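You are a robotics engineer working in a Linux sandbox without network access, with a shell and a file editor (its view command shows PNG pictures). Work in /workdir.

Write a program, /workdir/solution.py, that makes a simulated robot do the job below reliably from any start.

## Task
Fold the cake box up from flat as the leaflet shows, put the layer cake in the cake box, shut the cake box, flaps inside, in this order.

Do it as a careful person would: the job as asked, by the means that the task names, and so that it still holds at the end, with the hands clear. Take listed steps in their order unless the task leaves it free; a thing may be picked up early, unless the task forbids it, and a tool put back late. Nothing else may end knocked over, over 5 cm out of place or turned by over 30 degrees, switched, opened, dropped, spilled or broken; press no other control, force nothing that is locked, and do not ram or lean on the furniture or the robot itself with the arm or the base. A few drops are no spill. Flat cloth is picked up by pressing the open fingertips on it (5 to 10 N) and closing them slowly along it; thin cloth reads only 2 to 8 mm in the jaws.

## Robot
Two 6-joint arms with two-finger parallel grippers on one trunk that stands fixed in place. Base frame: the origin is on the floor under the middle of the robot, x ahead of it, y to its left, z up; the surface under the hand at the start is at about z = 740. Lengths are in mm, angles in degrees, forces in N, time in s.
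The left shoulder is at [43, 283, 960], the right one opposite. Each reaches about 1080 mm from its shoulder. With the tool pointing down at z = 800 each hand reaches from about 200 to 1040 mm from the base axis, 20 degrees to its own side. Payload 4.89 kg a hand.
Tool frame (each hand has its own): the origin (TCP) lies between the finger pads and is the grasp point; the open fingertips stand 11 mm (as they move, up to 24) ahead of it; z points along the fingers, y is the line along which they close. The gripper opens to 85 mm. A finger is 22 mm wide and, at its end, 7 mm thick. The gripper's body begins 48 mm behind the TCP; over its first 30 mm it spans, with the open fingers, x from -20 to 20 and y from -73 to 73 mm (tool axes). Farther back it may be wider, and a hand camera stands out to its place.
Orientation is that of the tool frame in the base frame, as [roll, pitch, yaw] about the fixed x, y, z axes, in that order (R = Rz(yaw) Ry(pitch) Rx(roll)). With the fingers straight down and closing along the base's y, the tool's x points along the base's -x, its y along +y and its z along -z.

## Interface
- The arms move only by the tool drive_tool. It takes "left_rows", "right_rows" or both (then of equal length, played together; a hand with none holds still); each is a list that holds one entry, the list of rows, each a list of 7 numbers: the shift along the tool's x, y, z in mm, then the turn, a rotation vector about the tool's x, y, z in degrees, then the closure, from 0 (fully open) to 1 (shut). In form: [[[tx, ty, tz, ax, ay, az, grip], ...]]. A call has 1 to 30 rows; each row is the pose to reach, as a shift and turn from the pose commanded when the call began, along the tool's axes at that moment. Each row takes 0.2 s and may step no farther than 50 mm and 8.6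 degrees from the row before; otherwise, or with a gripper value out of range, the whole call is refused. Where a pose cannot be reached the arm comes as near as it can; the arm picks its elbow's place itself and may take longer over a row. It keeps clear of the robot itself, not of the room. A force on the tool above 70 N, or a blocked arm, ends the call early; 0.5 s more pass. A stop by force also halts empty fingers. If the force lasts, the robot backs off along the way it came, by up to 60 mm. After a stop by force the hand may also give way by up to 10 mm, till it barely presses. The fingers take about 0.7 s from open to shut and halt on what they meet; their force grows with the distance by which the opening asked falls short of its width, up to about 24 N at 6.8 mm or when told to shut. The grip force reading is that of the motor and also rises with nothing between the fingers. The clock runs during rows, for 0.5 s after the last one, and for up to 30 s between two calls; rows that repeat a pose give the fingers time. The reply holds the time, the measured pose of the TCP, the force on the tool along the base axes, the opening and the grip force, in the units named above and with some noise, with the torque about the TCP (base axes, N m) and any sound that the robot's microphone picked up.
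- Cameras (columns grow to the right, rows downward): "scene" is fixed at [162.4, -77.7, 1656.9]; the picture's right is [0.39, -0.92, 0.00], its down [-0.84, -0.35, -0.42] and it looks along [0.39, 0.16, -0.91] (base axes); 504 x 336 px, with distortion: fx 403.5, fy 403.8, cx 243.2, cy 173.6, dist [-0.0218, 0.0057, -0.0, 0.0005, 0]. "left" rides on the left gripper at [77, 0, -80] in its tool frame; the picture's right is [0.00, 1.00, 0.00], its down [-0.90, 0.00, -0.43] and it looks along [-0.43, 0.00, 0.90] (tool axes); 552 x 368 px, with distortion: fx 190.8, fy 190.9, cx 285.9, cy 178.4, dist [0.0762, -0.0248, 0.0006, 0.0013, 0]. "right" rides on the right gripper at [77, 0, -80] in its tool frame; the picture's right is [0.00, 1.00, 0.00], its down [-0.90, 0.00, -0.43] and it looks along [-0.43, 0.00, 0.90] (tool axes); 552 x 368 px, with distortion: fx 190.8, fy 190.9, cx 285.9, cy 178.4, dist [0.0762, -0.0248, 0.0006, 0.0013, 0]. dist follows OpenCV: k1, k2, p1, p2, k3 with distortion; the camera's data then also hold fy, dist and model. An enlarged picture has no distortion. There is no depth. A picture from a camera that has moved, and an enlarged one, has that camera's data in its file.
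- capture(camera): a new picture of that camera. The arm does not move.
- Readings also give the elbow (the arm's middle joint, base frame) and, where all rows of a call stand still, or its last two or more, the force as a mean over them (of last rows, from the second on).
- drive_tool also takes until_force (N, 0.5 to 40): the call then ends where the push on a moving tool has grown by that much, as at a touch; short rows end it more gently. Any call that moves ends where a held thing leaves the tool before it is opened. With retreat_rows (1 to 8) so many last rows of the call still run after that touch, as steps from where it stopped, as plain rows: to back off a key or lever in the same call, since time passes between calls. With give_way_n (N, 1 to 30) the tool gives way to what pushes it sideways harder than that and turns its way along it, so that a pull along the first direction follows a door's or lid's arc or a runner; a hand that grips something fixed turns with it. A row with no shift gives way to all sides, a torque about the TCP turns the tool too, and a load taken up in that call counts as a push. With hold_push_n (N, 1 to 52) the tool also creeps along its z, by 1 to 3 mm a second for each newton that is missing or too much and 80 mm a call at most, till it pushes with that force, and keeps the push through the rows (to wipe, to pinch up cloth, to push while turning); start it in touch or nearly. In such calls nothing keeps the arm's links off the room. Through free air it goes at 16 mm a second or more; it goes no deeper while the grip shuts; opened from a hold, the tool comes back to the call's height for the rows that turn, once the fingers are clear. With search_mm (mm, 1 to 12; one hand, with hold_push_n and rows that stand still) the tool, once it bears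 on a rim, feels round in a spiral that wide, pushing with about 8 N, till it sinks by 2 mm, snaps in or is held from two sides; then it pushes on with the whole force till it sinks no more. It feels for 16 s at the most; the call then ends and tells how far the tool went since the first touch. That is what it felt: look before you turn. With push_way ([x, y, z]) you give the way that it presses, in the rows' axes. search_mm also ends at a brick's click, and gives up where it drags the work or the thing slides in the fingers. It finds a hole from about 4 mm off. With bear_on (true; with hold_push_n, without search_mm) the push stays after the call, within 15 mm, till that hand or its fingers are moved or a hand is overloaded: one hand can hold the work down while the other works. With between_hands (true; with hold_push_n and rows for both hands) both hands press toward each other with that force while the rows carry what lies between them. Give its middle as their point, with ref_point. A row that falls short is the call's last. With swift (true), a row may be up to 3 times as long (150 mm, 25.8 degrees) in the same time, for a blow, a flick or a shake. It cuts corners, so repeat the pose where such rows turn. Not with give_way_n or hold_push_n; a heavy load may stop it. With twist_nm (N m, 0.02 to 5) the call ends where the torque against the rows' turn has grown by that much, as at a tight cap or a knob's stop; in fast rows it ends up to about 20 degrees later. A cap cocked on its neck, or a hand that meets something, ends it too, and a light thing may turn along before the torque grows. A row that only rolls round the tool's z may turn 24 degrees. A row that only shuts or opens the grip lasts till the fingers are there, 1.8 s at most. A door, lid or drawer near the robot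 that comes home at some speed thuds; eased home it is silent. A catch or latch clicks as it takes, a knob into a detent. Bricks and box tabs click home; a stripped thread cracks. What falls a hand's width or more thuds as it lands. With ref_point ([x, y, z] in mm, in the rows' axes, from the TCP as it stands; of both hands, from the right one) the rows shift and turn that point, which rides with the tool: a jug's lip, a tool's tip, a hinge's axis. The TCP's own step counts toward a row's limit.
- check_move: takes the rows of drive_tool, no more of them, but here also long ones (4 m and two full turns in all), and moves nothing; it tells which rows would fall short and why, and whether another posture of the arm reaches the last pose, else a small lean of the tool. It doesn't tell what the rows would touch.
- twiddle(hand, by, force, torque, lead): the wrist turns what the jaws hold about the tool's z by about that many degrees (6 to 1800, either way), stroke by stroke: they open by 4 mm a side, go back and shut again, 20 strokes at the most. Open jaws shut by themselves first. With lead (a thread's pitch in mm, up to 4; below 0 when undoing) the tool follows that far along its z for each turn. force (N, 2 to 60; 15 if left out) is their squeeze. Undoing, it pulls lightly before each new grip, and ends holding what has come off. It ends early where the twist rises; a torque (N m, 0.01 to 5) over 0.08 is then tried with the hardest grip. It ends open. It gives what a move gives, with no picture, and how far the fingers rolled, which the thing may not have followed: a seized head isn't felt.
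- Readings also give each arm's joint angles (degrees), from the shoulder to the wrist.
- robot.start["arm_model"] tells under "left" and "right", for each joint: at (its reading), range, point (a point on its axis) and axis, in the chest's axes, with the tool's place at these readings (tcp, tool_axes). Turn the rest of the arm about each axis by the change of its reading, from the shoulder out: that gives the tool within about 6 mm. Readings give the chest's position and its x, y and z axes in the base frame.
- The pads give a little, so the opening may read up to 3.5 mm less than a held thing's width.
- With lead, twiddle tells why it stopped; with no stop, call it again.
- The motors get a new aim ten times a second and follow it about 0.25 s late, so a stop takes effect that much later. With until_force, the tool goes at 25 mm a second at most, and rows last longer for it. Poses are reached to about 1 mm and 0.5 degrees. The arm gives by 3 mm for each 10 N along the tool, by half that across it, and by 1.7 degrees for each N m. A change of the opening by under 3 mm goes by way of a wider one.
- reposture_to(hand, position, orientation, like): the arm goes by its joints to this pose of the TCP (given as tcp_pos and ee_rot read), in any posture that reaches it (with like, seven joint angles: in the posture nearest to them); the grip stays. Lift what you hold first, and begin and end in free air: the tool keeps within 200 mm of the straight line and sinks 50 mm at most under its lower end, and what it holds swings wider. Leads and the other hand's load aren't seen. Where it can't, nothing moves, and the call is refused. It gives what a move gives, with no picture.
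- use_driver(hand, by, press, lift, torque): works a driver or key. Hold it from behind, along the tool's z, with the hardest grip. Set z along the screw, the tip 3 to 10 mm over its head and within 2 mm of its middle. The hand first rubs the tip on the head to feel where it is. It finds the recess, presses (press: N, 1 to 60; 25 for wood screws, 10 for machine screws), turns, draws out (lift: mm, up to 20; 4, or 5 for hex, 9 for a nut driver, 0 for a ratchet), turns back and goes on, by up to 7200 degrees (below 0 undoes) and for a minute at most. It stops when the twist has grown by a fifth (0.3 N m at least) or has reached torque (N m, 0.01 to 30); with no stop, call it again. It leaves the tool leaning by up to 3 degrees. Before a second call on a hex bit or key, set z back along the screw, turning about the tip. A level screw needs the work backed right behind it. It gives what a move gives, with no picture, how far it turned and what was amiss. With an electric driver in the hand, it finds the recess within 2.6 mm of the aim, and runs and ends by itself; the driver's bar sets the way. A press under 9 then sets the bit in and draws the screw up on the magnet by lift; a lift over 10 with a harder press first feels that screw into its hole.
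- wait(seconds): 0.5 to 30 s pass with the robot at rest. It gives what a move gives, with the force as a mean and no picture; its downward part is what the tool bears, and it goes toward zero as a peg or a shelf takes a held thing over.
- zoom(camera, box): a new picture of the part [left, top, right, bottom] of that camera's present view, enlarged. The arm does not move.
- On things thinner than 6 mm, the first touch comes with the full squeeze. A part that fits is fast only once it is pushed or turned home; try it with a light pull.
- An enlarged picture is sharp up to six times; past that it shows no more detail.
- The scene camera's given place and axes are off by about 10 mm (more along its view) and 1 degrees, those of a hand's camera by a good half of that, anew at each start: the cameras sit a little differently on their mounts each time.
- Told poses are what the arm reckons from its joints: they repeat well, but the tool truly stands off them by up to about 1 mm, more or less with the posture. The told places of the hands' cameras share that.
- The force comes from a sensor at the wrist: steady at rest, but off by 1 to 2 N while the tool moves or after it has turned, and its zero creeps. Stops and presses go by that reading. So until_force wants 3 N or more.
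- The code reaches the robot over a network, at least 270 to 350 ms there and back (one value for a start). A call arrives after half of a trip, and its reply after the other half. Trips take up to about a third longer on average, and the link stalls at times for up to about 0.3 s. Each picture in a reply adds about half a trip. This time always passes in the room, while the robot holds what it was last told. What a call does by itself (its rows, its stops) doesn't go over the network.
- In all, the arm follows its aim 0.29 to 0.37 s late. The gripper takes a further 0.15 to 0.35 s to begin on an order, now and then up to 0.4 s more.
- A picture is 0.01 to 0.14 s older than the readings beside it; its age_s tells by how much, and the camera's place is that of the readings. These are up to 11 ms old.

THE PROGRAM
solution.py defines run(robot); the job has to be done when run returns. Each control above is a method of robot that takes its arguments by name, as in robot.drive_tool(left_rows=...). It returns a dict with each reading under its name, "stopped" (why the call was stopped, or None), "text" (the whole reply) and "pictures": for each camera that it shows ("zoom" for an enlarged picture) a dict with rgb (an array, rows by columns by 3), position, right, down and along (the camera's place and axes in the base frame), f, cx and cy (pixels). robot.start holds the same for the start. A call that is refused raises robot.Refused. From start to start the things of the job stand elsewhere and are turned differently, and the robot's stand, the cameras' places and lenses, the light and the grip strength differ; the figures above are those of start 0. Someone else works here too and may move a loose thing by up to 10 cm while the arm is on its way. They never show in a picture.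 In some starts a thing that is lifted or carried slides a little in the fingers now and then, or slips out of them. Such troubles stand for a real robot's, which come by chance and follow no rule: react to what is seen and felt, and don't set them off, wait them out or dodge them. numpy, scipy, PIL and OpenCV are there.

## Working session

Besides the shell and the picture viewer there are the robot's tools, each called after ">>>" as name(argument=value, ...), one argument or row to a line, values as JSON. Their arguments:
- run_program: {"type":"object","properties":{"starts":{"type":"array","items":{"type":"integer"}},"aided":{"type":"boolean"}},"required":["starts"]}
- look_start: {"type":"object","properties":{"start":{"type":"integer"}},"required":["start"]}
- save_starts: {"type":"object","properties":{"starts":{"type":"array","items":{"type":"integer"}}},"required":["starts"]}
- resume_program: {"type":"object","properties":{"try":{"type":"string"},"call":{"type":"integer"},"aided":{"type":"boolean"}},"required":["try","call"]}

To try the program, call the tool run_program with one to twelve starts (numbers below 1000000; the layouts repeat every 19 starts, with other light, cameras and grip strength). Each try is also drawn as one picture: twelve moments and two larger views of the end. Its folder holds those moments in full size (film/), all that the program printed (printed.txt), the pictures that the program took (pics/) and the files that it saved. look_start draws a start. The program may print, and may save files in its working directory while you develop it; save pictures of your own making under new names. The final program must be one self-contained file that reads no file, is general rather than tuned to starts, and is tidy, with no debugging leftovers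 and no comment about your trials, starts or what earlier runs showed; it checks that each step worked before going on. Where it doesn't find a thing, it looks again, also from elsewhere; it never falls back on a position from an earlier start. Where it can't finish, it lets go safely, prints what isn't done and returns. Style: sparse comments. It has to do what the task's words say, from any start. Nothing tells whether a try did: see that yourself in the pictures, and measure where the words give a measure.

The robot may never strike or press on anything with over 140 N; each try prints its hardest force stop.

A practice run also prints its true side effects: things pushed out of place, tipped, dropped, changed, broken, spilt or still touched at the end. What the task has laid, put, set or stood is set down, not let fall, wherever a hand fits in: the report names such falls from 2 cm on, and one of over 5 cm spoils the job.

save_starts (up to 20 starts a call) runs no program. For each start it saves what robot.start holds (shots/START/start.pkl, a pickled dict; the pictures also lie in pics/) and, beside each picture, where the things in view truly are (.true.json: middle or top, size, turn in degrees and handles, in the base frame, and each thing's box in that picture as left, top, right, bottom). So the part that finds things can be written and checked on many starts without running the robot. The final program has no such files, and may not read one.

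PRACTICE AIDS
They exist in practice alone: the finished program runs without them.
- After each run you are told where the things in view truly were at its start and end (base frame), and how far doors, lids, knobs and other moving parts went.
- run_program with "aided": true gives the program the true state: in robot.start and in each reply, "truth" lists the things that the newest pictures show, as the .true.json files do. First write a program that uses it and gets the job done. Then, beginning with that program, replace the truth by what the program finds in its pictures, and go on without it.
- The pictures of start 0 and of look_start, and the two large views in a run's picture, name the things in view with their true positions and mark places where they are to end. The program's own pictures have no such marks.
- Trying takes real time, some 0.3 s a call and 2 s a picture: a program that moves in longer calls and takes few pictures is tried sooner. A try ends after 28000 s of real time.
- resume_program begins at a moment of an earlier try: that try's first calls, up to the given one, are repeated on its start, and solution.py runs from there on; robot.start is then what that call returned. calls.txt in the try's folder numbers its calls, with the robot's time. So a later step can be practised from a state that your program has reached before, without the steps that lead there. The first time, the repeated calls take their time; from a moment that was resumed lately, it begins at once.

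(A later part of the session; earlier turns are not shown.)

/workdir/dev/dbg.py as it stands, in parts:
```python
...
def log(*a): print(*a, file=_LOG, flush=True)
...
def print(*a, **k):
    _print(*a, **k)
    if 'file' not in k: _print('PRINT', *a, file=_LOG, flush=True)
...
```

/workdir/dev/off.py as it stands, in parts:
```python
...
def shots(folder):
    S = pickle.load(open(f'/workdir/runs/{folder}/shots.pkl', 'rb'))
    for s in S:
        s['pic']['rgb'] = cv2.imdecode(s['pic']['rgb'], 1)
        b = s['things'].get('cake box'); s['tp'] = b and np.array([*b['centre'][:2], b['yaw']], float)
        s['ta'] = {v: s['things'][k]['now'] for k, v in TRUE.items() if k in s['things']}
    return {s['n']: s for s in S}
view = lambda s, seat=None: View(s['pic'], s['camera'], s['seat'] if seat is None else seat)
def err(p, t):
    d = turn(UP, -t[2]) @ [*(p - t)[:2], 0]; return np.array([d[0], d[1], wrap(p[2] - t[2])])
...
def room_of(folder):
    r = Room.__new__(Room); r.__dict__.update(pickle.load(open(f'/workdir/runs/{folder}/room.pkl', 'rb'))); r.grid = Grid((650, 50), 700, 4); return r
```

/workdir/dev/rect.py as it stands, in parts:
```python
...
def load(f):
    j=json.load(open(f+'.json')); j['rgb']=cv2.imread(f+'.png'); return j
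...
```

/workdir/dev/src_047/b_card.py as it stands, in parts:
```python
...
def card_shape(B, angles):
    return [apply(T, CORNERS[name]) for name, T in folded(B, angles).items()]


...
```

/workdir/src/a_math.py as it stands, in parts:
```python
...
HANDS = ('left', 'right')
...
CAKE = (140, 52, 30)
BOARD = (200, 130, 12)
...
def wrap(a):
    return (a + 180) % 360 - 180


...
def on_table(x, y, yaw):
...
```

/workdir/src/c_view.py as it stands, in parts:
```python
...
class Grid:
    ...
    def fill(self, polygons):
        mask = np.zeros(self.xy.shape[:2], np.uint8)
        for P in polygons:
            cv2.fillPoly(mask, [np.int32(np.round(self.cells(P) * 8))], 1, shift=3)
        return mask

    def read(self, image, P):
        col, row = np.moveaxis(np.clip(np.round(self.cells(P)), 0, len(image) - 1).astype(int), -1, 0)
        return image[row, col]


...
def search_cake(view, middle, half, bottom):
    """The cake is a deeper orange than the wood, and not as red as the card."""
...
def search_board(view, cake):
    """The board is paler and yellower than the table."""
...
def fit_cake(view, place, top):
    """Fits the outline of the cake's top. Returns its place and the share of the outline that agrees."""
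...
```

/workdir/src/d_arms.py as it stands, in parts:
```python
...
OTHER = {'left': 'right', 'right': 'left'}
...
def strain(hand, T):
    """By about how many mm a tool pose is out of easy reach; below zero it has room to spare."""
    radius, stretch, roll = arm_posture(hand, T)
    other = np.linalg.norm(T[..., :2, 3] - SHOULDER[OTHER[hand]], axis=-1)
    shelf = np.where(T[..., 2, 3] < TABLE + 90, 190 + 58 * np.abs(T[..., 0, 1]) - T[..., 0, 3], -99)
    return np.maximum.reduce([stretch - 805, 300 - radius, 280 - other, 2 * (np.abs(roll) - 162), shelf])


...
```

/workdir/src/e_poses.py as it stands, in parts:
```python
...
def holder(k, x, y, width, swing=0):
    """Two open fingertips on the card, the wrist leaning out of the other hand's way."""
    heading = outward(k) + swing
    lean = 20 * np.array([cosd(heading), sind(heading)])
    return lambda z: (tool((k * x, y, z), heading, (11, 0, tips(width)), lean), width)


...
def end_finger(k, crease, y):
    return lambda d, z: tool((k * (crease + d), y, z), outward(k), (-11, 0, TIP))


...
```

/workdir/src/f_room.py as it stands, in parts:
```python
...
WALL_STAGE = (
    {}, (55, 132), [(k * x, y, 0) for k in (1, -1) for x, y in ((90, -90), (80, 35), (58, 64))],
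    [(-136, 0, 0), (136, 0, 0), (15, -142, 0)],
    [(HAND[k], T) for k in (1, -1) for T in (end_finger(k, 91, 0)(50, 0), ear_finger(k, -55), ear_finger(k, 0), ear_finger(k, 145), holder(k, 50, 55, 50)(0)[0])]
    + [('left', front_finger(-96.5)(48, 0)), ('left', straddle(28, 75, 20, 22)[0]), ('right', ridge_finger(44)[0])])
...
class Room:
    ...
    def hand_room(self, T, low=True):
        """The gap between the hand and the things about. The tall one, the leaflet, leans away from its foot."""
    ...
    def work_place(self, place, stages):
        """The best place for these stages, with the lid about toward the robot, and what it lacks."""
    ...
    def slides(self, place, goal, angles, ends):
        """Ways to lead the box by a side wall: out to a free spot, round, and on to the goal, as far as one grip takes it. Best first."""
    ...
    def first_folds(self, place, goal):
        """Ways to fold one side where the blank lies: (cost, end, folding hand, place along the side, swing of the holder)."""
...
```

```bash
cd /workdir && cat src/c_view.py; cat dev/off.py
```

```text
# ---- Seeing ----

class View:
    """A picture and its camera. seat: how the camera truly sits on its mount (shift, turn)."""

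    def __init__(self, picture, camera, seat):
        self.pic, self.camera, self.seat = picture, camera, seat
        self.rgb = picture['rgb'].astype(np.float32)
        r, g, b = cv2.split(cv2.GaussianBlur(self.rgb, (0, 0), .7))
        self.red = (r + b - 2 * g) / (r + g + b + 20)
        self.warm = (r - b) / (r + g + b + 20)
        self.told = np.column_stack([picture[k] for k in ('right', 'down', 'along')])
        bright = np.maximum(r, g)
        dark = np.uint8((self.warm < .13) & (bright < 110) | (bright < 30))
        self.hidden = np.float32(cv2.dilate(cv2.morphologyEx(dark, cv2.MORPH_OPEN, np.ones((3, 3))), np.ones((5, 5))))
        wood = (self.warm > .15) & (self.red < .18) & (self.hidden == 0)
        self.wood_warm, self.wood_red = (np.median(self.warm[wood]), np.median(self.red[wood])) if wood.any() else (.22, .02)
        self.level = self.wood_red + .14
        self.card = np.float32(np.where(self.red > self.level, 1, -1) * (1 - self.hidden))

    def eye(self):
        return self.pic['position'] + self.told @ self.seat[:3]

    def project(self, P):
        pic, seat = self.pic, self.seat
        d = ((P - pic['position']) @ self.told - seat[:3]) @ turn(seat[3:], 1)
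        xy = d[..., :2] / np.maximum(d[..., 2:], 1)
        k1, k2, p1, p2, k3 = pic.get('dist', np.zeros(5))
        x, y = xy[..., 0], xy[..., 1]
        r2 = np.minimum(x * x + y * y, 3.3)
        gain = 1 + r2 * (k1 + r2 * (k2 + r2 * k3))
        u = x * gain + 2 * p1 * x * y + p2 * (r2 + 2 * x * x)
        v = y * gain + 2 * p2 * x * y + p1 * (r2 + 2 * y * y)
        uv = np.stack([pic['cx'] + pic['f'] * u, pic['cy'] + pic.get('fy', pic['f']) * v], -1)
        return np.where(d[..., 2:] > 1, np.clip(uv, -2000, 2000), -2000)

    @staticmethod
    def sample(image, uv):
        uv = np.asarray(uv, np.float32)
        values = cv2.remap(image, uv[..., 0], uv[..., 1], cv2.INTER_LINEAR, borderMode=cv2.BORDER_REPLICATE)
        values[~((uv >= 0) & (uv <= np.array(image.shape[1::-1]) - 1)).all(-1)] = np.nan
        return values

    def cover(self, polygons, scale=2):
        """A mask of what these polygons cover in the picture."""
        mask = np.zeros(np.array(self.red.shape) * scale, np.uint8)
        for P in polygons:
            ring = np.linspace(P, np.roll(P, -1, 0), 4, endpoint=False).transpose(1, 0, 2).reshape(-1, 3)
            cv2.fillPoly(mask, [np.int32(np.round(((self.project(ring) + .5) * scale - .5) * 8))], 1, shift=3)
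        return cv2.resize(mask.astype(np.float32), self.red.shape[::-1], interpolation=cv2.INTER_AREA)


class Grid:
    """A square of the table, seen from above."""

    def __init__(self, middle, half, cell):
        self.origin, self.cell = np.asarray(middle[:2], float) - half, cell
        steps = np.arange(int(2 * half / cell) + 1) * cell
        self.xy = self.origin + np.stack(np.meshgrid(steps, steps), -1)

    def show(self, view, image, z=TABLE):
        return view.sample(image, view.project(np.dstack([self.xy, np.full(self.xy.shape[:2], z)])))

    def cells(self, P):
        return (np.asarray(P)[..., :2] - self.origin) / self.cell

    def fill(self, polygons):
        mask = np.zeros(self.xy.shape[:2], np.uint8)
        for P in polygons:
            cv2.fillPoly(mask, [np.int32(np.round(self.cells(P) * 8))], 1, shift=3)
        return mask

    def read(self, image, P):
        col, row = np.moveaxis(np.clip(np.round(self.cells(P)), 0, len(image) - 1).astype(int), -1, 0)
        return image[row, col]


def search(view, image, shape, middle, half, yaws, size):
    """The place near middle where shape(pose) best matches what is positive in image. Returns (score, place)."""
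    cell = size / 65
    grid, patch = Grid(middle, half + size, cell), Grid(middle, size, cell)
    seen, eye, best = np.nan_to_num(grid.show(view, np.float32(image))), view.eye(), (-1, np.array([*middle[:2], 0]))
    for yaw in yaws:
        polygons = [eye + (P - eye) * (eye[2] - TABLE) / (eye[2] - P[:, 2:]) for P in shape(on_table(*middle[:2], yaw))]
        inside = patch.fill(polygons)
        around = cv2.dilate(inside, np.ones((9, 9))) - inside
        if not around.any():
            continue
        template = np.float32(inside / inside.sum() - around / around.sum()) / 2
        _, score, _, at = cv2.minMaxLoc(cv2.matchTemplate(seen, template, cv2.TM_CCORR))
        if score > best[0]:
            best = score, np.array([*(grid.xy[at[1], at[0]] + size), yaw])
    return best


def search_card(view, angles, middle, half, yaws=range(0, 360, 8)):
    return search(view, view.card, lambda B: card_shape(B, angles), middle, half, yaws, 260)


def rough_angles(views, place, angles, free):
    """Tries the free creases through their range, one by one, and keeps what explains the red in the pictures best."""
    B, angles = on_table(*place), dict(angles)
    for name in list(free) * min(len(free), 2):
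        def merit(change):
            shape = card_shape(B, {**angles, **change})
            return sum((view.cover(shape, 1) * view.card).sum() for view in views) - 2 * abs(change[name] - now)
        now = angles.get(name, 0)
        changes = [{name: a} for a in (now, *range(-48 if name[0] == 'ear' else 0, 135 if name == 'lid' else 90, 11))]
        if name == 'back':
            changes += [{**change, 'lid': angles.get('lid', 0) + now - change[name]} for change in changes]
        angles.update(max(changes, key=merit))
    return angles


def match_edges(view, poses, reach):
    """Where the picture shows the edge of the card near each point of the model's silhouette."""
    names = np.concatenate([[i] * len(EDGES[name][0]) for i, name in enumerate(PANELS)])
    flat = np.vstack([EDGES[name][0] for name in PANELS])
    P = np.vstack([apply(poses[name], EDGES[name][0]) for name in PANELS])
    Q = np.vstack([apply(poses[name], EDGES[name][0] + EDGES[name][1]) for name in PANELS])
    uv = view.project(P)
    along = view.project(Q) - uv
    length = np.linalg.norm(along, axis=1) + 1e-9
    normal = along[:, ::-1] * [1, -1] / length[:, None]
    scale = view.pic['f'] / ((P - view.eye()) @ view.told[:, 2])
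    line = lambda image, steps: view.sample(image, uv[:, None] + normal[:, None] * np.array(steps)[:, None])
    cover = view.cover([apply(poses[name], CORNERS[name]) for name in PANELS])
    normal *= np.where(np.diff(line(cover, [-2, 2]))[:, 0] > 0, -1, 1)[:, None]
    covered = line(cover, [-3, -1.5, 1.5, 3, 4.5])
    rim = (covered[:, :2].min(1) > .8) & (covered[:, 2:].max(1) < .2) & (length > .35 * scale)
    steps = np.arange(-reach - 3, reach + 3.1, .5)
    red = line(view.red, steps)
    rim &= line(view.hidden, [-3, 0, 3]).max(1) == 0
    inner, outer = (red[:, :-12] + red[:, 2:-10]) / 2, (red[:, 12:] + red[:, 10:-2]) / 2
    drop = np.where((inner > view.level) & (outer < view.level), inner - outer + red[:, 4:-8] - red[:, 8:-4], 0)
    drop = np.nan_to_num(drop) * (1 - .4 * np.abs(steps[6:-6]) / reach)
    best, rows = drop.argmax(1), np.arange(len(P))
    a, b = inner[rows, best], outer[rows, best]
    window = red[rows[:, None], best[:, None] + np.arange(2, 11)]
    share = np.clip((window - b[:, None]) / np.maximum(a - b, .01)[:, None], -.2, 1.2)
    offset = steps[best + 2] - .25 + .5 * share.sum(1)
    found = (drop[rows, best] > .15) & np.isfinite(offset)
    return dict(panel=names[rim], flat=flat[rim], normal=normal[rim], scale=scale[rim], found=found[rim],
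                at=(uv + normal * np.nan_to_num(offset)[:, None])[rim])


class Fit:
    """Fits the card's silhouette to pictures: its place, the free creases and, if asked, the cameras' seats."""

    def __init__(self, views, place, angles, free=(), calibrate=False, leeway=100, reaches=(12, 7, 4, 3, 2.5)):
        self.views, self.free, self.angles = views, list(free), angles
        self.cameras = sorted({view.camera for view in views}) if calibrate else []
        start = np.array([*place, 0, *[angles.get(name, 0) for name in free], *[0] * 6 * len(self.cameras)], float)
        spread = np.array([leeway, leeway, leeway / 2, .3, *[3.5] * len(free), *[8, 8, 8, 1, 1, 1] * len(self.cameras)])
        x = start
        for reach in reaches:
            self.set(x)
            self.matches = [match_edges(view, self.poses, reach) for view in views]

            def residuals(x):
                self.set(x)
                errors = np.concatenate([e[m['found']] for e, m in zip(self.errors(), self.matches)])
                soft = np.sign(errors) * np.sqrt(np.log1p((errors / (reach / 5)) ** 2)) * (reach / 5)
                return np.concatenate([soft, (x - start) / spread])
            x = least_squares(residuals, x, x_scale='jac', max_nfev=6).x
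        self.set(x)
        self.panel = np.concatenate([m['panel'] for m in self.matches])
        self.error = np.concatenate([np.where(m['found'], e / m['scale'], 99) for e, m in zip(self.errors(), self.matches)])
        self.share = (np.abs(self.error) < 2).sum() / max(len(self.error), 30)

    def set(self, x):
        self.place, self.bias = x[:3].copy(), x[3]
        self.angles = {**self.angles, **dict(zip(self.free, x[4:]))}
        self.seats = dict(zip(self.cameras, x[4 + len(self.free):].reshape(-1, 6).copy()))
        self.poses = folded(on_table(*self.place), self.angles)
        for view in self.views:
            view.seat = self.seats.get(view.camera, view.seat)

    def errors(self):
        T = np.array(list(self.poses.values()))
        for view, m in zip(self.views, self.matches):
            P = np.einsum('nij,nj->ni', T[m['panel'], :3, :3], m['flat']) + T[m['panel'], :3, 3]
            yield ((m['at'] - view.project(P)) * m['normal']).sum(1) - self.bias


def block(T, length, width, bottom, top):
    """The top and the sides of a block."""
    ring = np.array([(1, 1), (-1, 1), (-1, -1), (1, -1)]) * [length / 2, width / 2]
    upper, lower = (apply(T, np.column_stack([ring, [z] * 4])) for z in (top, bottom))
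    return [upper] + [np.array([upper[i - 1], upper[i], lower[i], lower[i - 1]]) for i in range(4)]


def search_cake(view, middle, half, bottom):
    """The cake is a deeper orange than the wood, and not as red as the card."""
    orange = np.clip((view.warm - view.wood_warm + view.red - view.wood_red - .05) / .06, -1, 1)
    image = np.where(view.red > view.level, -1, orange) * (1 - view.hidden)
    shape = lambda T: block(T, *CAKE[:2], bottom, bottom + CAKE[2])
    score, place = search(view, image, shape, middle, half, range(0, 180, 8), 130)
    return search(view, image, shape, place, 40, place[2] + np.arange(-9, 10, 3), 130)


def search_board(view, cake):
    """The board is paler and yellower than the table."""
    light = np.log(view.rgb.sum(2) + 20)
    pale = (light - cv2.GaussianBlur(light, (0, 0), 40)) - 4 * (view.red - view.wood_red)
    image = np.where(view.warm > .6 * view.wood_warm, np.clip(pale / .15, -1, 1), -1) * (1 - view.hidden)
    image[view.cover(block(on_table(*cake), *CAKE[:2], BOARD[2], BOARD[2] + CAKE[2])) > 0] = .3
    return search(view, image, lambda T: block(T, *BOARD[:2], BOARD[2], BOARD[2])[:1], cake, 110, range(0, 180, 5), 160)


def fit_cake(view, place, top):
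    """Fits the outline of the cake's top. Returns its place and the share of the outline that agrees."""
    flat, ways = edge_points(np.array([(1, 1), (-1, 1), (-1, -1), (1, -1)]) * [CAKE[0] / 2, CAKE[1] / 2], 3)
    outward = ways[:, [1, 0, 2]] * [1, -1, 0]
    start = np.array(place, float)
    colour = np.log(cv2.GaussianBlur(view.rgb, (0, 0), .8) + 12)
    colour = np.dstack([colour.mean(2), 5 * view.warm, 5 * view.red])
    seen = lambda x, P: view.project(apply(on_table(*x), P + top * UP))
    x, rows = start.copy(), np.arange(len(flat))
    for reach in (12, 8, 5, 4):
        steps = np.arange(-reach - 1.5, reach + 1.6, .5)
        line = seen(x, flat[:, None] + outward[:, None] * steps[:, None])
        along = view.sample(colour, line)
        change = np.nan_to_num(np.linalg.norm(along[:, 6:] - along[:, :-6], axis=2))
        peak = (change[:, 1:-1] >= np.maximum(change[:, :-2], change[:, 2:])) & (change[:, 1:-1] > np.maximum(.45 * change.max(1), .14)[:, None])
        at = line[rows, peak.argmax(1) + 4]
        visible = view.sample(view.hidden, line)[:, :len(steps) // 2 + 4].max(1) == 0
        found = peak.any(1) & visible
        way = seen(x, flat + ways) - seen(x, flat)
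        normal = way[:, ::-1] * [1, -1]
        normal /= np.abs((normal * (seen(x, flat + outward) - seen(x, flat))).sum(1))[:, None] + 1e-9
        error = lambda x: ((at - seen(x, flat)) * normal).sum(1)[found]
        x = least_squares(lambda x: np.concatenate([error(x), (x - start) / [30, 30, 15]]), x, loss='cauchy', f_scale=reach / 4).x
    return x, (np.abs(error(x)) < 2.2).sum() / max(visible.sum(), len(flat) / 2)

"""offline helpers"""
import os, sys, pickle, time
os.makedirs('/tmp/fake', exist_ok=True); os.chdir('/tmp/fake')
import glob
exec(''.join(open(f).read() for f in sorted(glob.glob('/workdir/src/*.py'))))
_d = open('/workdir/dev/dbg.py').read()
exec(_d[_d.index('TRUE ='):_d.index('class Spy')])
np.set_printoptions(precision=1, suppress=True, linewidth=170)
def shots(folder):
    S = pickle.load(open(f'/workdir/runs/{folder}/shots.pkl', 'rb'))
    for s in S:
        s['pic']['rgb'] = cv2.imdecode(s['pic']['rgb'], 1)
        b = s['things'].get('cake box'); s['tp'] = b and np.array([*b['centre'][:2], b['yaw']], float)
        s['ta'] = {v: s['things'][k]['now'] for k, v in TRUE.items() if k in s['things']}
    return {s['n']: s for s in S}
view = lambda s, seat=None: View(s['pic'], s['camera'], s['seat'] if seat is None else seat)
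def err(p, t):
    d = turn(UP, -t[2]) @ [*(p - t)[:2], 0]; return np.array([d[0], d[1], wrap(p[2] - t[2])])
def overlay(v, place, angles, size=500, extra=(), plain=False):
    shape = card_shape(on_table(*place), angles); uv = v.project(np.vstack(shape)); lo, hi = np.maximum(uv.min(0), 0), np.minimum(uv.max(0), v.red.shape[::-1])
    c, w = (lo + hi) / 2, (hi - lo).max() / 2 + 12; k = size / (2 * w)
    M = np.array([[k, 0, (w - c[0]) * k], [0, k, (w - c[1]) * k]]); im = cv2.warpAffine(np.ascontiguousarray(v.pic['rgb'][:, :, ::-1]), M, (size, size), flags=cv2.INTER_CUBIC)
    for P in ([] if plain else list(shape) + list(extra)):
        ring = np.linspace(P, np.roll(P, -1, 0), 4, endpoint=False).transpose(1, 0, 2).reshape(-1, 3)
        cv2.polylines(im, [np.int32((v.project(ring) * k + M[:, 2]) * 8)], True, (0, 255, 0), 1, cv2.LINE_AA, 3)
    return im
def sheet(ims, cols):
    ims = list(ims); ims += [ims[0] * 0] * (-len(ims) % cols)
    cv2.imwrite('/workdir/pics/m.png', np.vstack([np.hstack(ims[i:i + cols]) for i in range(0, len(ims), cols)]))
def room_of(folder):
    r = Room.__new__(Room); r.__dict__.update(pickle.load(open(f'/workdir/runs/{folder}/room.pkl', 'rb'))); r.grid = Grid((650, 50), 700, 4); return r
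```

```bash
cd /workdir && cat src/f_room.py; sed -n 1,30p src/a_math.py; cat dev/t3.py
```

```text
# ---- Planning where the box is worked on ----

MIDDLE = np.array([0, 39, 0])
HAND_BALLS = np.array([(0, 0, 15, 13), (0, 25, -35, 25), (0, -25, -35, 25), (-15, 0, -103, 40), (77, 0, -92, 30), (0, 0, -170, 50), (0, 0, -242, 65)], float)
LOCKED = {('side', 1): 89.4, ('side', -1): 89.4, ('ear', 1): 90, ('ear', -1): 90, 'front': 89.3, 'ridge': 92.5, 'inner': 86.7}


def outline(angles):
    """Points round the card as it stands."""
    poses = folded(np.eye(4), angles)
    points = np.vstack([apply(poses[name], np.vstack([CORNERS[name], EDGES[name][0][::8]])) for name in PANELS])
    return points[np.hypot(*(points - MIDDLE).T[:2]) > 85]


# What each stage needs: the shape of the card, the yaws at which the arms pass each other,
# points that must lie over the table, points where an edge is caught, and key poses of the hands.
WALL_STAGE = (
    {}, (55, 132), [(k * x, y, 0) for k in (1, -1) for x, y in ((90, -90), (80, 35), (58, 64))],
    [(-136, 0, 0), (136, 0, 0), (15, -142, 0)],
    [(HAND[k], T) for k in (1, -1) for T in (end_finger(k, 91, 0)(50, 0), ear_finger(k, -55), ear_finger(k, 0), ear_finger(k, 145), holder(k, 50, 55, 50)(0)[0])]
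    + [('left', front_finger(-96.5)(48, 0)), ('left', straddle(28, 75, 20, 22)[0]), ('right', ridge_finger(44)[0])])
LID_STAGE = (
    LOCKED, (79, 132), [(k * x, y, 0) for k in (1, -1) for x, y in ((90, -50), (85, 45), (38, 120))],
    [(-125, 150, 0), (125, 150, 0), (-35, 220, 0), (-30, 187, 0)],
    [(HAND[k], T) for k in (1, -1) for T in (end_finger(k, 87.5, 150)(42, 0), holder(k, 35, 113, 30)(0)[0], lid_guide(k, 52, 96, 48, 44)[0])]
    + [('right', rear_finger(183.6, -30)(42, 0)), ('left', ridge_holder(0)[0]), ('right', tool((0, 0, 6), 180, (0, 0, TIP)))])


def signed_distance(mask, cell):
    """How far each cell lies outside of the mask."""
    distance = lambda m: np.minimum(cv2.distanceTransform(np.uint8(m), cv2.DIST_L2, 5), 999)
    return (np.maximum(distance(mask == 0) - .5, 0) - np.maximum(distance(mask != 0) - .5, 0)) * cell


class Room:
    """Maps of the table's edge, of what stands tall on the table, and of the low things: the board and the robot's shelf."""

    def __init__(self, views, place, board):
        grid = self.grid = Grid((650, 50), 700, 4)
        card = grid.fill(card_shape(on_table(*place), {}))
        votes, denied = 0, cv2.dilate(card, np.ones((5, 5))) > 0
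        for view in views:
            steep = np.linalg.norm(grid.xy - view.eye()[:2], axis=2) < 2.2 * (view.eye()[2] - TABLE)
            known = (grid.show(view, view.hidden) == 0) & steep
            wood = known & (grid.show(view, view.warm) > .6 * view.wood_warm)
            _, label = cv2.connectedComponents(cv2.morphologyEx(np.uint8(wood), cv2.MORPH_OPEN, np.ones((2, 2))))
            table = label == np.argmax(np.bincount(label[label > 0], minlength=2))
            votes, denied = votes + np.where(table, 1, -.7 * known), denied | (known & ~table)
        free = cv2.morphologyEx(np.uint8(votes > 0), cv2.MORPH_OPEN, np.ones((3, 3))) | card
        hull = np.zeros_like(free)
        broad = cv2.morphologyEx(np.uint8(votes > 0), cv2.MORPH_OPEN, cv2.getStructuringElement(cv2.MORPH_ELLIPSE, (21, 21)))
        cv2.fillConvexPoly(hull, cv2.convexHull(cv2.findNonZero(cv2.morphologyEx(broad * ~denied, cv2.MORPH_OPEN, np.ones((3, 3))))), 1)
        tall = cv2.morphologyEx(hull & ~free & 1, cv2.MORPH_OPEN, cv2.getStructuringElement(cv2.MORPH_ELLIPSE, (7, 7)))
        low = grid.fill(block(on_table(*board), *BOARD[:2], 0, 0)[:1]) | (grid.xy[..., 0] < 165)
        self.over_table = -signed_distance(hull, grid.cell)
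        self.from_tall, self.from_low = signed_distance(tall, grid.cell), signed_distance(low, grid.cell)
        self.from_all = np.minimum(self.from_tall, self.from_low)

    def card_room(self, B, points):
        return self.grid.read(self.from_all, apply(B, points)).min(-1)

    def support(self, B, points):
        return self.grid.read(self.over_table, apply(B, points)).min(-1)

    def hand_room(self, T, low=True):
        """The gap between the hand and the things about. The tall one, the leaflet, leans away from its foot."""
        P, radius = apply(T, HAND_BALLS[:, :3]), HAND_BALLS[:, 3]
        height = P[..., 2] - TABLE
        gap = np.where(height - radius < 270, self.grid.read(self.from_tall, P) + .3 * height - radius, 99)
        if low:
            gap = np.minimum(gap, np.where(height - radius < 20, self.grid.read(self.from_low, P) - radius, 99))
        return gap.min(-1)

    def near_edge(self, B, points):
        """The card's edge is harder to catch where the table's edge runs close by it."""
        return np.maximum(20 - np.abs(self.grid.read(self.over_table, apply(B, points))).min(-1), 0)

    def lack(self, B, stage):
        """By how many mm a place falls short of a stage's needs, and how awkward it is otherwise."""
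        angles, yaws, must, catches, poses = stage
        reach = np.max([strain(hand, B @ T) for hand, T in poses], 0)
        gap = np.minimum(self.card_room(B, outline(angles)), np.min([self.hand_room(B @ T) for _, T in poses], 0))
        awkward = .15 * np.maximum(reach + 80, 0) + np.maximum(18 - gap, 0) + self.near_edge(B, catches) / 3 + 3 * (self.support(B, catches) < 0)
        askew = 2 * (np.abs(wrap(bearing(B[..., 0]) - np.mean(yaws))) - np.ptp(yaws) / 2)
        return np.maximum.reduce([reach, askew, 5 - gap, 3 - self.support(B, must)]), awkward

    def work_place(self, place, stages):
        """The best place for these stages, with the lid about toward the robot, and what it lacks."""
        seeds = np.array([[place[0], place[1], 92]])
        for span, counts in (((260, 220, 36), (23, 19, 10)), ((20, 20, 6), (5, 5, 4)), ((6, 6, 2), (5, 5, 3))):
            steps = np.array(list(product(*[np.linspace(-s, s, n) for s, n in zip(span, counts)])))
            x, y, yaw = tries = (seeds[:, None] + steps).reshape(-1, 3).T
            B = on_table(x, y, yaw)
            needs = np.array([self.lack(B, stage) for stage in stages])
            passage = self.grid.read(self.from_all, np.linspace(apply(on_table(*place), MIDDLE), apply(B, [MIDDLE])[:, 0], 12))
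            lack = np.maximum(needs[:, 0].max(0), np.minimum(passage[0] - 10, 95) - passage.min(0))
            cost = 6 * np.maximum(lack + 2, 0) + needs[:, 1].sum(0) + .3 * np.abs(yaw - 90) + .01 * np.hypot(x - place[0], y - place[1])
            seeds = tries.T[cost.argsort()[:60]]
        return seeds[0], lack[cost.argmin()]

    def slides(self, place, goal, angles, ends):
        """Ways to lead the box by a side wall: out to a free spot, round, and on to the goal, as far as one grip takes it. Best first."""
        begin, end = (apply(on_table(*p), MIDDLE)[:2] for p in (place, goal))
        spots = np.vstack([begin, end + np.stack(np.meshgrid(*[np.arange(-192, 193, 16)] * 2), -1).reshape(-1, 2)])[:, None]
        change, grips, plans = wrap(goal[2] - place[2]), list(product(ends, HANDS, (1, -1))), []
        for swing in (change, change - 360 * np.sign(change))[:1 + (abs(change) > 90)]:
            t, n = np.linspace(0, 1, 7)[:, None], int(abs(swing) / 12) + 1
            middles = np.concatenate([begin + (spots - begin) * t, np.repeat(spots, n, 1), (spots + (end - spots) * t)[:, 1:]], 1)
            yaws = np.broadcast_to(place[2] + swing * np.r_[[0] * 7, np.arange(1, n + 1) / n, [1] * 6], middles.shape[:2])
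            B = on_table(middles[..., 0] + MIDDLE[1] * sind(yaws), middles[..., 1] - MIDDLE[1] * cosd(yaws), yaws)
            tight = np.maximum(14 - self.card_room(B, outline(angles)), 0) + np.maximum(55 - self.support(B, [MIDDLE]), 0)
            to_go = .02 * np.linalg.norm(np.diff(middles, axis=1), axis=2) + np.abs(np.diff(yaws)) / 40
            poses = [B @ wall_grip(k, flip) for k, _, flip in grips]
            lacks = np.array([np.maximum(strain(hand, T), 3 - self.hand_room(T)) for (_, hand, _), T in zip(grips, poses)])
            cost = (tight ** 2).sum(1) / 20 + to_go.sum(1) + 10 * np.maximum(lacks.min(0).max(1), 0)
            for grip, lack in zip(grips, lacks):
                held = np.cumprod(lack <= 0, 1) > 0
                left = (to_go * ~held[:, 1:]).sum(1) / (to_go.sum(1) + 1e-6)
                total = cost + 6 * (left > 0) + 20 * left + 999 * (left > .85) + .1 * np.where(held, lack + 50, 0).max(1).clip(0)
                i = total.argmin()
                plans.append((total[i], *grip, B[i, held[i]]))
        return sorted(plans, key=first)

    def first_folds(self, place, goal):
        """Ways to fold one side where the blank lies: (cost, end, folding hand, place along the side, swing of the holder)."""
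        B, plans = on_table(*place), []
        for k in (1, -1):
            onward = self.slides(place, goal, {('side', k): 85}, [k])[0][0]
            for hand in HANDS:
                for y in (0, -22, 22):
                    for swing in (0, -30, 30, -55, 55):
                        finger, hold = end_finger(k, 91, y), holder(-k, 55, y, 56, swing)(0)[0]
                        poses = [(hand, B @ finger(50, 0)), (hand, B @ finger(-35, 12)), (OTHER[hand], B @ hold)]
                        lack = max(max(strain(h, T), 4 - self.hand_room(T)) for h, T in poses)
                        crossed = k * SIDE[hand] * -B[1, 0]
                        cost = onward + 10 * max(lack, 0) + .1 * max(lack + 50, 0) + 10 * crossed + 300 * max(crossed - .3, 0) + abs(y) / 5 + abs(swing) / 12
                        cost += self.near_edge(B, [(k * 136, y, 0)]) / 2 + 50 * (self.support(B, [(-k * 55, y, 0)]) < 35)
                        plans.append((cost, k, hand, y, swing))
        return sorted(plans, key=first)

"""Fold a cake box up from its flat blank, put the layer cake in it and shut it."""
import re
from contextlib import suppress
from itertools import chain, product

import cv2
import numpy as np
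from scipy.optimize import least_squares
from scipy.spatial.transform import Rotation

HANDS = ('left', 'right')
TABLE = 740.0
CAKE = (140, 52, 30)
BOARD = (200, 130, 12)
UP = np.array([0, 0, 1.0])


class Failed(Exception):
    pass


class OutOfReach(Failed):
    pass


def first(items):
    return items[0]


def sind(a):
exec(open('/workdir/dev/off.py').read())
np.set_printoptions(precision=0)
ims=[]
for s in [int(a) for a in sys.argv[1:]] or (19,20,21,22,23,24,25,26,27,28,32,34):
    d=pickle.load(open(f'/workdir/runs/043_start{s}/data.pkl','rb'))
    T={k['name']:k for v in d['views'] for k in v['truth']}
    tp=lambda n:np.array([*T[n]['centre'][:2],T[n]['yaw']],float)
    V=[View(v['pic'],v['hand'],np.zeros(6)) for v in d['views']]
    f=Fit(V,tp('cake box')+[4,-3,2],{},calibrate=True)
    t=time.time()
    room=Room(V,f.place,tp('cake board'))
    goal,lack=room.work_place(f.place,[WALL_STAGE,LID_STAGE]); l1=lack
    if lack>0: goal,lack=room.work_place(f.place,[WALL_STAGE])
    ff=room.first_folds(f.place,goal)[0]; ang={('side',ff[1]):85}; p=f.place; path=[]; txt=''
    for i in range(4):
        sl=room.slides(p,goal,ang,[ff[1]])[0]
        if not len(sl[4]): break
        path+=list(sl[4]); p=planar(path[-1]); txt+=f' {sl[0]:.0f}{sl[2][0]}'
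        if np.abs(wrap(p-goal)).max()<2: break
    g2=room.work_place(goal,[LID_STAGE]) if l1>0 else ''
    print(s,'goal',goal,f'{l1:.0f} {lack:.0f} fold {ff[0]:.0f}',ff[1:],'slide',txt,f"minclr {room.card_room(np.array(path[3:]),outline(ang)).min():.0f} {time.time()-t:.1f}s",g2)
    im=np.zeros(room.from_low.shape+(3,),'u1'); im[room.over_table>0]=(90,130,170); im[room.from_tall<0]=255; im[room.from_low<0]=(0,200,200)
    for B,col in [(b,(90,90,90)) for b in path[::3]]+[(on_table(*f.place),(0,0,255)),(on_table(*goal),(0,255,0))]:
        m=room.grid.fill(card_shape(B,ang)); cv2.drawContours(im,cv2.findContours(m,0,1)[0],-1,col)
    cv2.polylines(im,[np.int32(room.grid.cells((np.array(path)@wall_grip(ff[1],1))[:,:2,3]))],False,(255,0,0))
    im=np.ascontiguousarray(im.transpose(1,0,2)[::-1,::-1][50:310,20:320]); cv2.putText(im,str(s),(3,18),0,.6,(255,255,0),2); ims.append(im)
sheet(ims,4)
```

```bash
cd /workdir && cat > dev/t5.py <<'E'
exec(open('/workdir/dev/off.py').read())
import collections
D=collections.defaultdict(list)
for st in (0,1,4,7,9,15,18):
    S=shots(f'049_start{st}')
    L=open(f'/workdir/runs/049_start{st}/log.txt').read()
    ns=sorted(S)
    for i,n in enumerate(ns):
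        s=S[n]
        if s['doing'] in ('finding the things',) or s['tp'] is None: continue
        # single glance: no neighbour picture
        if n-1 not in S and n+1 not in S and s['doing']!='putting the cake in':
            D[s['doing']].append(err(s['place'],s['tp']))
for k,v in D.items():
    v=np.array(v); print(f'{str(k):36s} n{len(v):3d} mean',np.round(v.mean(0),1),'rms',np.round(np.sqrt((v**2).mean(0)),1),'max',np.round(np.abs(v).max(0),1))
E
python3 dev/t5.py; ls runs/049_start13/film | head -20
```

```text
folding up a side                    n  7 mean [-0.1  0.4  0. ] rms [0.7 0.9 0.3] max [1.2 2.1 0.4]
folding up the sides                 n 14 mean [-0.1  0.7  0. ] rms [0.7 1.  0.3] max [1.3 1.6 0.6]
folding the ears in                  n 14 mean [-0.1  1.4 -0.1] rms [0.8 1.5 0.2] max [1.3 2.4 0.3]
creasing the inner wall              n  7 mean [-0.   1.3 -0.1] rms [0.9 1.5 0.2] max [1.6 2.4 0.4]
raising the front wall               n  7 mean [-0.4  2.3  0.1] rms [0.8 2.4 0.2] max [1.1 3.4 0.3]
locking the front wall               n 10 mean [-0.5  2.  -0. ] rms [0.9 2.1 0.4] max [1.6 3.1 0.7]
creasing the lid's wings             n 17 mean [ 0.2  1.3 -0.1] rms [0.8 1.4 0.2] max [1.7 2.4 0.4]
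creasing the lid's flap              n  7 mean [ 0.2  1.  -0.2] rms [0.6 1.1 0.3] max [1.2 2.  0.5]
creasing the lid                     n  7 mean [0.3 0.4 0. ] rms [1.3 0.7 0.3] max [2.  1.2 0.5]
pushing the lid home                 n  2 mean [-0.5 -0.   0.1] rms [0.5 0.2 0.1] max [0.7 0.3 0.1]
00_0s.png
01_17s.png
02_34s.png
03_46s.png
04_58s.png
05_70s.png
06_94s.png
07_106s.png
08_122s.png
09_136s.png
10_164s.png
11_179s.png
```

```bash
cd /workdir && for s in 0 1 4 7 9 15 18; do echo == $s; awk '/^lock_front/{f=1} /^crease_wing|^slide|goal/{if(f)exit} f' runs/049_start$s/log.txt | cut -c1-220; done; grep -l -i click runs/0[0-4]*/printed.txt runs/04*/log.txt runs/0[0-4]*/calls.txt 2>/dev/null | head
```

```text
== 0
lock_front [] #119
    glance lr err[-0.4 2.3 0.5] sh0.94 n519
    glance l err[-0.8 1.3 0.5] sh0.97 n238
      #140 drive_tool: heard: click, click
  look #147 t257 [500.4 132.9 104.7] err[0.3 1.6 -0.3] sh0.98 s+=92/89 e+=90/90 s-=93/89 e-=90/90 ridge=92/90 inner=87/89 front=88/89
== 1
lock_front [] #118
    glance lr err[1.4 1.9 0.2] sh0.92 n510
    glance l err[0.4 2.0 0.2] sh0.93 n214
  look #145 t254 [445.7 270.2 76.2] err[1.1 0.6 0.2] sh0.88 s+=87/81 e+=89/80 s-=86/80 e-=83/80 ridge=92/11 inner=87/78 front=28/51
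lock_front [] #145
    glance lr err[0.7 1.9 0.1] sh0.82 n477
    glance l err[0.4 2.3 -0.0] sh0.84 n200
      #166 drive_tool: heard: click, click
  look #172 t300 [442.7 272.8 75.8] err[1.7 0.7 -0.2] sh0.97 s+=93/89 e+=90/90 s-=93/89 e-=90/90 ridge=92/86 inner=87/93 front=88/89
== 4
lock_front [] #123
    glance lr err[-0.9 2.0 -0.1] sh0.93 n508
    glance l err[-0.6 1.0 -0.0] sh0.96 n248
      #143 drive_tool: heard: click, click
  look #150 t247 [530.2 95.9 114.2] err[0.6 1.7 0.2] sh0.97 s+=91/89 e+=90/90 s-=93/89 e-=90/90 ridge=92/89 inner=87/90 front=88/89
== 7
lock_front [] #121
    glance lr err[0.7 2.0 0.4] sh0.92 n466
    glance l err[0.5 0.6 0.4] sh0.96 n215
      #132 drive_tool: heard: click, click
  look #149 t263 [429.9 121.0 90.3] err[1.0 1.1 0.3] sh0.97 s-=95/90 e-=90/90 s+=90/90 e+=90/90 ridge=92/94 inner=87/85 front=89/89
== 9
lock_front [] #117
    glance lr err[-1.2 2.0 0.0] sh0.90 n477
    glance l err[-0.2 0.5 0.1] sh0.97 n229
      #138 drive_tool: heard: click, click
  look #143 t249 [399.0 -7.1 116.1] err[-0.6 1.4 0.1] sh0.98 s-=93/89 e-=90/90 s+=91/89 e+=90/90 ridge=92/86 inner=87/93 front=88/89
== 15
lock_front [] #120
    glance lr err[-0.8 2.1 -0.5] sh0.94 n472
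    glance l err[-0.6 0.9 -0.5] sh0.92 n229
  look #150 t258 [757.8 124.7 106.6] err[-1.2 0.6 -0.4] sh0.91 s-=85/81 e-=89/81 s+=85/80 e+=90/80 ridge=92/13 inner=87/79 front=28/51
== 18
lock_front [] #119
    glance lr err[-1.6 3.1 -0.7] sh0.90 n519
    glance l err[-0.1 1.6 -0.6] sh0.94 n233
      #140 drive_tool: heard: click, click
  look #147 t248 [526.9 191.6 84.2] err[-0.6 2.0 0.2] sh0.97 s+=89/89 e+=90/90 s-=93/89 e-=90/90 ridge=92/87 inner=87/92 front=88/89
runs/045_start18/log.txt
runs/047_start0/log.txt
runs/047_start1/log.txt
runs/047_start18/log.txt
runs/047_start9/log.txt
runs/049_start0/log.txt
runs/049_start1/log.txt
runs/049_start15/log.txt
runs/049_start18/log.txt
runs/049_start4/log.txt
```

```bash
cd /workdir && cat > dev/t6.py <<'E'
exec(open('/workdir/dev/off.py').read())
f=sys.argv[1]
room=room_of(f); S=shots(f)
import glob
st=pickle.load(open(sorted(glob.glob(f'/workdir/runs/{f}/state_*.pkl'),key=lambda p:int(p.split('_')[-1][:-4]))[0],'rb'))
place=st['place']
goal,lack=room.work_place(place,[WALL_STAGE]); print(place,goal,lack)
ff=room.first_folds(place,goal)
for k in (1,-1):
    print([ (round(p[0]),)+p[1:] for p in ff if p[1]==k][:4], room.slides(place, goal, {('side', k): 85}, [k])[0][:4])
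    B=on_table(*place)
    for y in (-33,-22,0,22,33):
        for hand in HANDS:
            finger, hold = end_finger(k, 91, y), holder(-k, 55, y, 56, 0)(0)[0]
            poses = [(hand, B @ finger(50, 0)), (hand, B @ finger(-35, 12)), (OTHER[hand], B @ hold)]
            print(k,y,hand,[(round(float(strain(h,T))),round(float(room.hand_room(T)))) for h,T in poses])
im=np.zeros(room.from_low.shape+(3,),'u1'); im[room.over_table>0]=(90,130,170); im[room.from_tall<0]=255; im[room.from_low<0]=(0,200,200)
for B,col in [(on_table(*place),(0,0,255)),(on_table(*goal),(0,255,0))]:
    m=room.grid.fill(card_shape(B,{})); cv2.drawContours(im,cv2.findContours(m,0,1)[0],-1,col)
im=np.ascontiguousarray(im.transpose(1,0,2)[::-1,::-1][40:300,40:300])
sc=[s for s in S.values() if s['camera']=='right'][1]
a=cv2.resize(np.ascontiguousarray(sc['pic']['rgb'][:,:,::-1]),(780,520))
cv2.imwrite('/workdir/pics/m.png',np.hstack([cv2.resize(im,None,fx=2,fy=2,interpolation=0),a]))
E
python3 dev/t6.py 049_start13
```

```text
[779.3  71.  218.9] [735.  206.3  52. ] 6.599999904632568
[(62, 1, 'right', 0, 0), (65, 1, 'right', 0, 30), (65, 1, 'right', 22, 0), (66, 1, 'right', 0, -30)] (np.float64(64.78873874196606), 1, 'left', 1)
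1 -33 left [(-196, -17), (-172, 42), (97, 99)]
1 -33 right [(-199, -17), (-112, 42), (-57, 99)]
1 -22 left [(-190, -9), (-162, 43), (97, 99)]
1 -22 right [(-198, -9), (-111, 43), (-58, 99)]
1 0 left [(-168, 16), (-141, 51), (99, 99)]
1 0 right [(-196, 16), (-110, 51), (-46, 99)]
1 22 left [(-146, 35), (-120, 67), (100, 99)]
1 22 right [(-194, 35), (-107, 67), (-27, 99)]
1 33 left [(-136, 47), (-110, 72), (102, 99)]
1 33 right [(-192, 47), (-106, 72), (-18, 99)]
[(76, -1, 'left', 0, 0), (79, -1, 'left', 0, -30), (79, -1, 'left', 0, 30), (80, -1, 'left', -22, 0)] (np.float64(81.5853606998334), -1, 'left', -1)
-1 -33 left [(-55, 99), (-64, 99), (-177, 62)]
-1 -33 right [(108, 99), (23, 99), (-196, 62)]
-1 -22 left [(-56, 99), (-65, 99), (-176, 63)]
-1 -22 right [(109, 99), (24, 99), (-185, 63)]
-1 0 left [(-39, 99), (-67, 99), (-174, 70)]
-1 0 right [(110, 99), (25, 99), (-163, 70)]
-1 22 left [(-20, 99), (-64, 99), (-172, 83)]
-1 22 right [(112, 99), (27, 99), (-142, 83)]
-1 33 left [(-11, 99), (-54, 99), (-171, 85)]
-1 33 right [(113, 99), (28, 99), (-131, 85)]
```

View /workdir/pics/m.png

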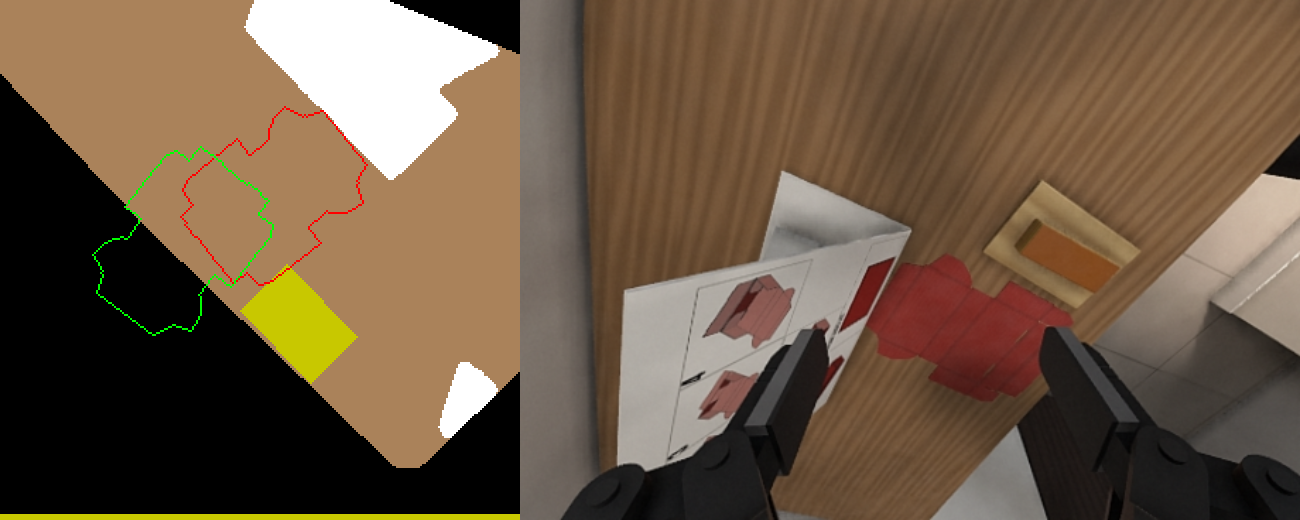

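```bash
cd /workdir && cat > dev/t7.py <<'E'
exec(open('/workdir/dev/off.py').read())
ims=[]
for st in (0,1,4,7,9,13,15,18):
    S=shots(f'049_start{st}')
    ns=[n for n in sorted(S) if S[n]['doing']=='finding the things'][-6:]
    seats=pickle.load(open(sorted(glob.glob(f'/workdir/runs/049_start{st}/state_*.pkl'),key=lambda p:int(p.split('_')[-1][:-4]))[0],'rb'))['seats']
    V=[view(S[n],seats[S[n]['camera']]) for n in ns]
    T=S[ns[-1]]['things']; tp=lambda n:np.array([*T[n]['centre'][:2],T[n]['yaw']],float)
    score, place, v = max(((*search_cake(v, (600, 0), 500, BOARD[2]), v) for v in V), key=first)
    cake=fit_cake(v, place, BOARD[2] + CAKE[2])[0]
    sc,b=search_board(v,cake)
    e=err(b,tp('cake board')); e[2]=wrap(2*e[2])/2
    print(st,f'{sc:.2f}',e,T['cake board'].get('size'),T['layer cake'].get('size'))
E
python3 dev/t7.py; for s in 1 15; do awk '/^raise_front/{f=1} /^crease_wing|^slide|goal/{if(f)exit} f' runs/049_start$s/log.txt | cut -c1-220; done;  for s in 0 4 7 9 18; do grep -A4 ^raise_front runs/049_start$s/log.txt | tail -1| cut -c1-220; done
```

```text
0 0.66 [ 1.  -0.9  1. ] [200.0, 130.0, 12.0] [140.0, 52.0, 30.0]
1 0.54 [ 0.9  0.9 -2. ] [200.0, 130.0, 12.0] [140.0, 52.0, 30.0]
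4 0.60 [-0.1  1.3  1. ] [200.0, 130.0, 12.0] [140.0, 52.0, 30.0]
7 0.62 [-0.6 -1.  -2. ] [200.0, 130.0, 12.0] [140.0, 52.0, 30.0]
9 0.59 [ 1.4 -0.8  3. ] [200.0, 130.0, 12.0] [140.0, 52.0, 30.0]
13 0.29 [-109.1  -18.8  -82. ] [200.0, 130.0, 12.0] [140.0, 52.0, 30.0]
15 0.60 [0.3 0.5 0. ] [200.0, 130.0, 12.0] [140.0, 52.0, 30.0]
18 0.41 [ 0.6  2.  -1. ] [200.0, 130.0, 12.0] [140.0, 52.0, 30.0]
raise_front [] #101
    glance lr err[0.6 2.1 -0.1] sh0.95 n383
    glance l err[2.0 1.1 -0.3] sh0.97 n115
    catch off 0.9 d -2.2 z 1.3 f[0.5 -10.1 2.6]
  look #118 t208 [428.3 272.9 72.0] err[0.6 1.0 -0.0] sh0.93 s+=71/72 e+=80/76 s-=75/72 e-=78/75 ridge=6/3 inner=67/62 front=33/38
lock_front [] #118
    glance lr err[1.4 1.9 0.2] sh0.92 n510
    glance l err[0.4 2.0 0.2] sh0.93 n214
  look #145 t254 [445.7 270.2 76.2] err[1.1 0.6 0.2] sh0.88 s+=87/81 e+=89/80 s-=86/80 e-=83/80 ridge=92/11 inner=87/78 front=28/51
lock_front [] #145
    glance lr err[0.7 1.9 0.1] sh0.82 n477
    glance l err[0.4 2.3 -0.0] sh0.84 n200
      #166 drive_tool: heard: click, click
  look #172 t300 [442.7 272.8 75.8] err[1.7 0.7 -0.2] sh0.97 s+=93/89 e+=90/90 s-=93/89 e-=90/90 ridge=92/86 inner=87/93 front=88/89
raise_front [] #103
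    glance lr err[-1.0 2.2 0.3] sh0.98 n349
    glance l err[-0.4 1.6 0.3] sh0.99 n115
    catch off 1.9 d -2.2 z 0.3 f[0.0 -9.3 2.6]
  look #120 t209 [714.2 115.7 106.4] err[-1.0 1.1 -0.6] sh0.96 s-=75/72 e-=79/78 s+=75/74 e+=75/74 ridge=6/3 inner=68/79 front=42/34
lock_front [] #120
    glance lr err[-0.8 2.1 -0.5] sh0.94 n472
    glance l err[-0.6 0.9 -0.5] sh0.92 n229
  look #150 t258 [757.8 124.7 106.6] err[-1.2 0.6 -0.4] sh0.91 s-=85/81 e-=89/81 s+=85/80 e+=90/80 ridge=92/13 inner=87/79 front=28/51
  look #119 t208 [501.6 132.9 104.3] err[-0.7 1.6 0.3] sh0.96 s+=77/76 e+=76/74 s-=77/75 e-=75/76 ridge=6/2 inner=74/78 front=36/34
  look #123 t202 [530.9 95.5 113.8] err[-0.9 1.7 -0.2] sh0.93 s+=71/71 e+=78/75 s-=75/72 e-=80/77 ridge=6/1 inner=75/75 front=46/39
  look #121 t211 [431.5 120.7 90.4] err[0.7 1.5 0.4] sh0.95 s-=76/74 e-=79/76 s+=74/73 e+=79/75 ridge=6/2 inner=72/78 front=42/35
  look #117 t206 [399.6 -7.1 115.8] err[-1.7 1.3 -0.2] sh0.95 s-=76/72 e-=77/76 s+=73/73 e+=76/74 ridge=6/3 inner=67/76 front=44/38
  look #119 t203 [529.0 190.0 84.4] err[-1.2 1.9 -0.6] sh0.97 s+=73/72 e+=79/76 s-=79/73 e-=77/77 ridge=6/2 inner=64/63 front=34/37
```

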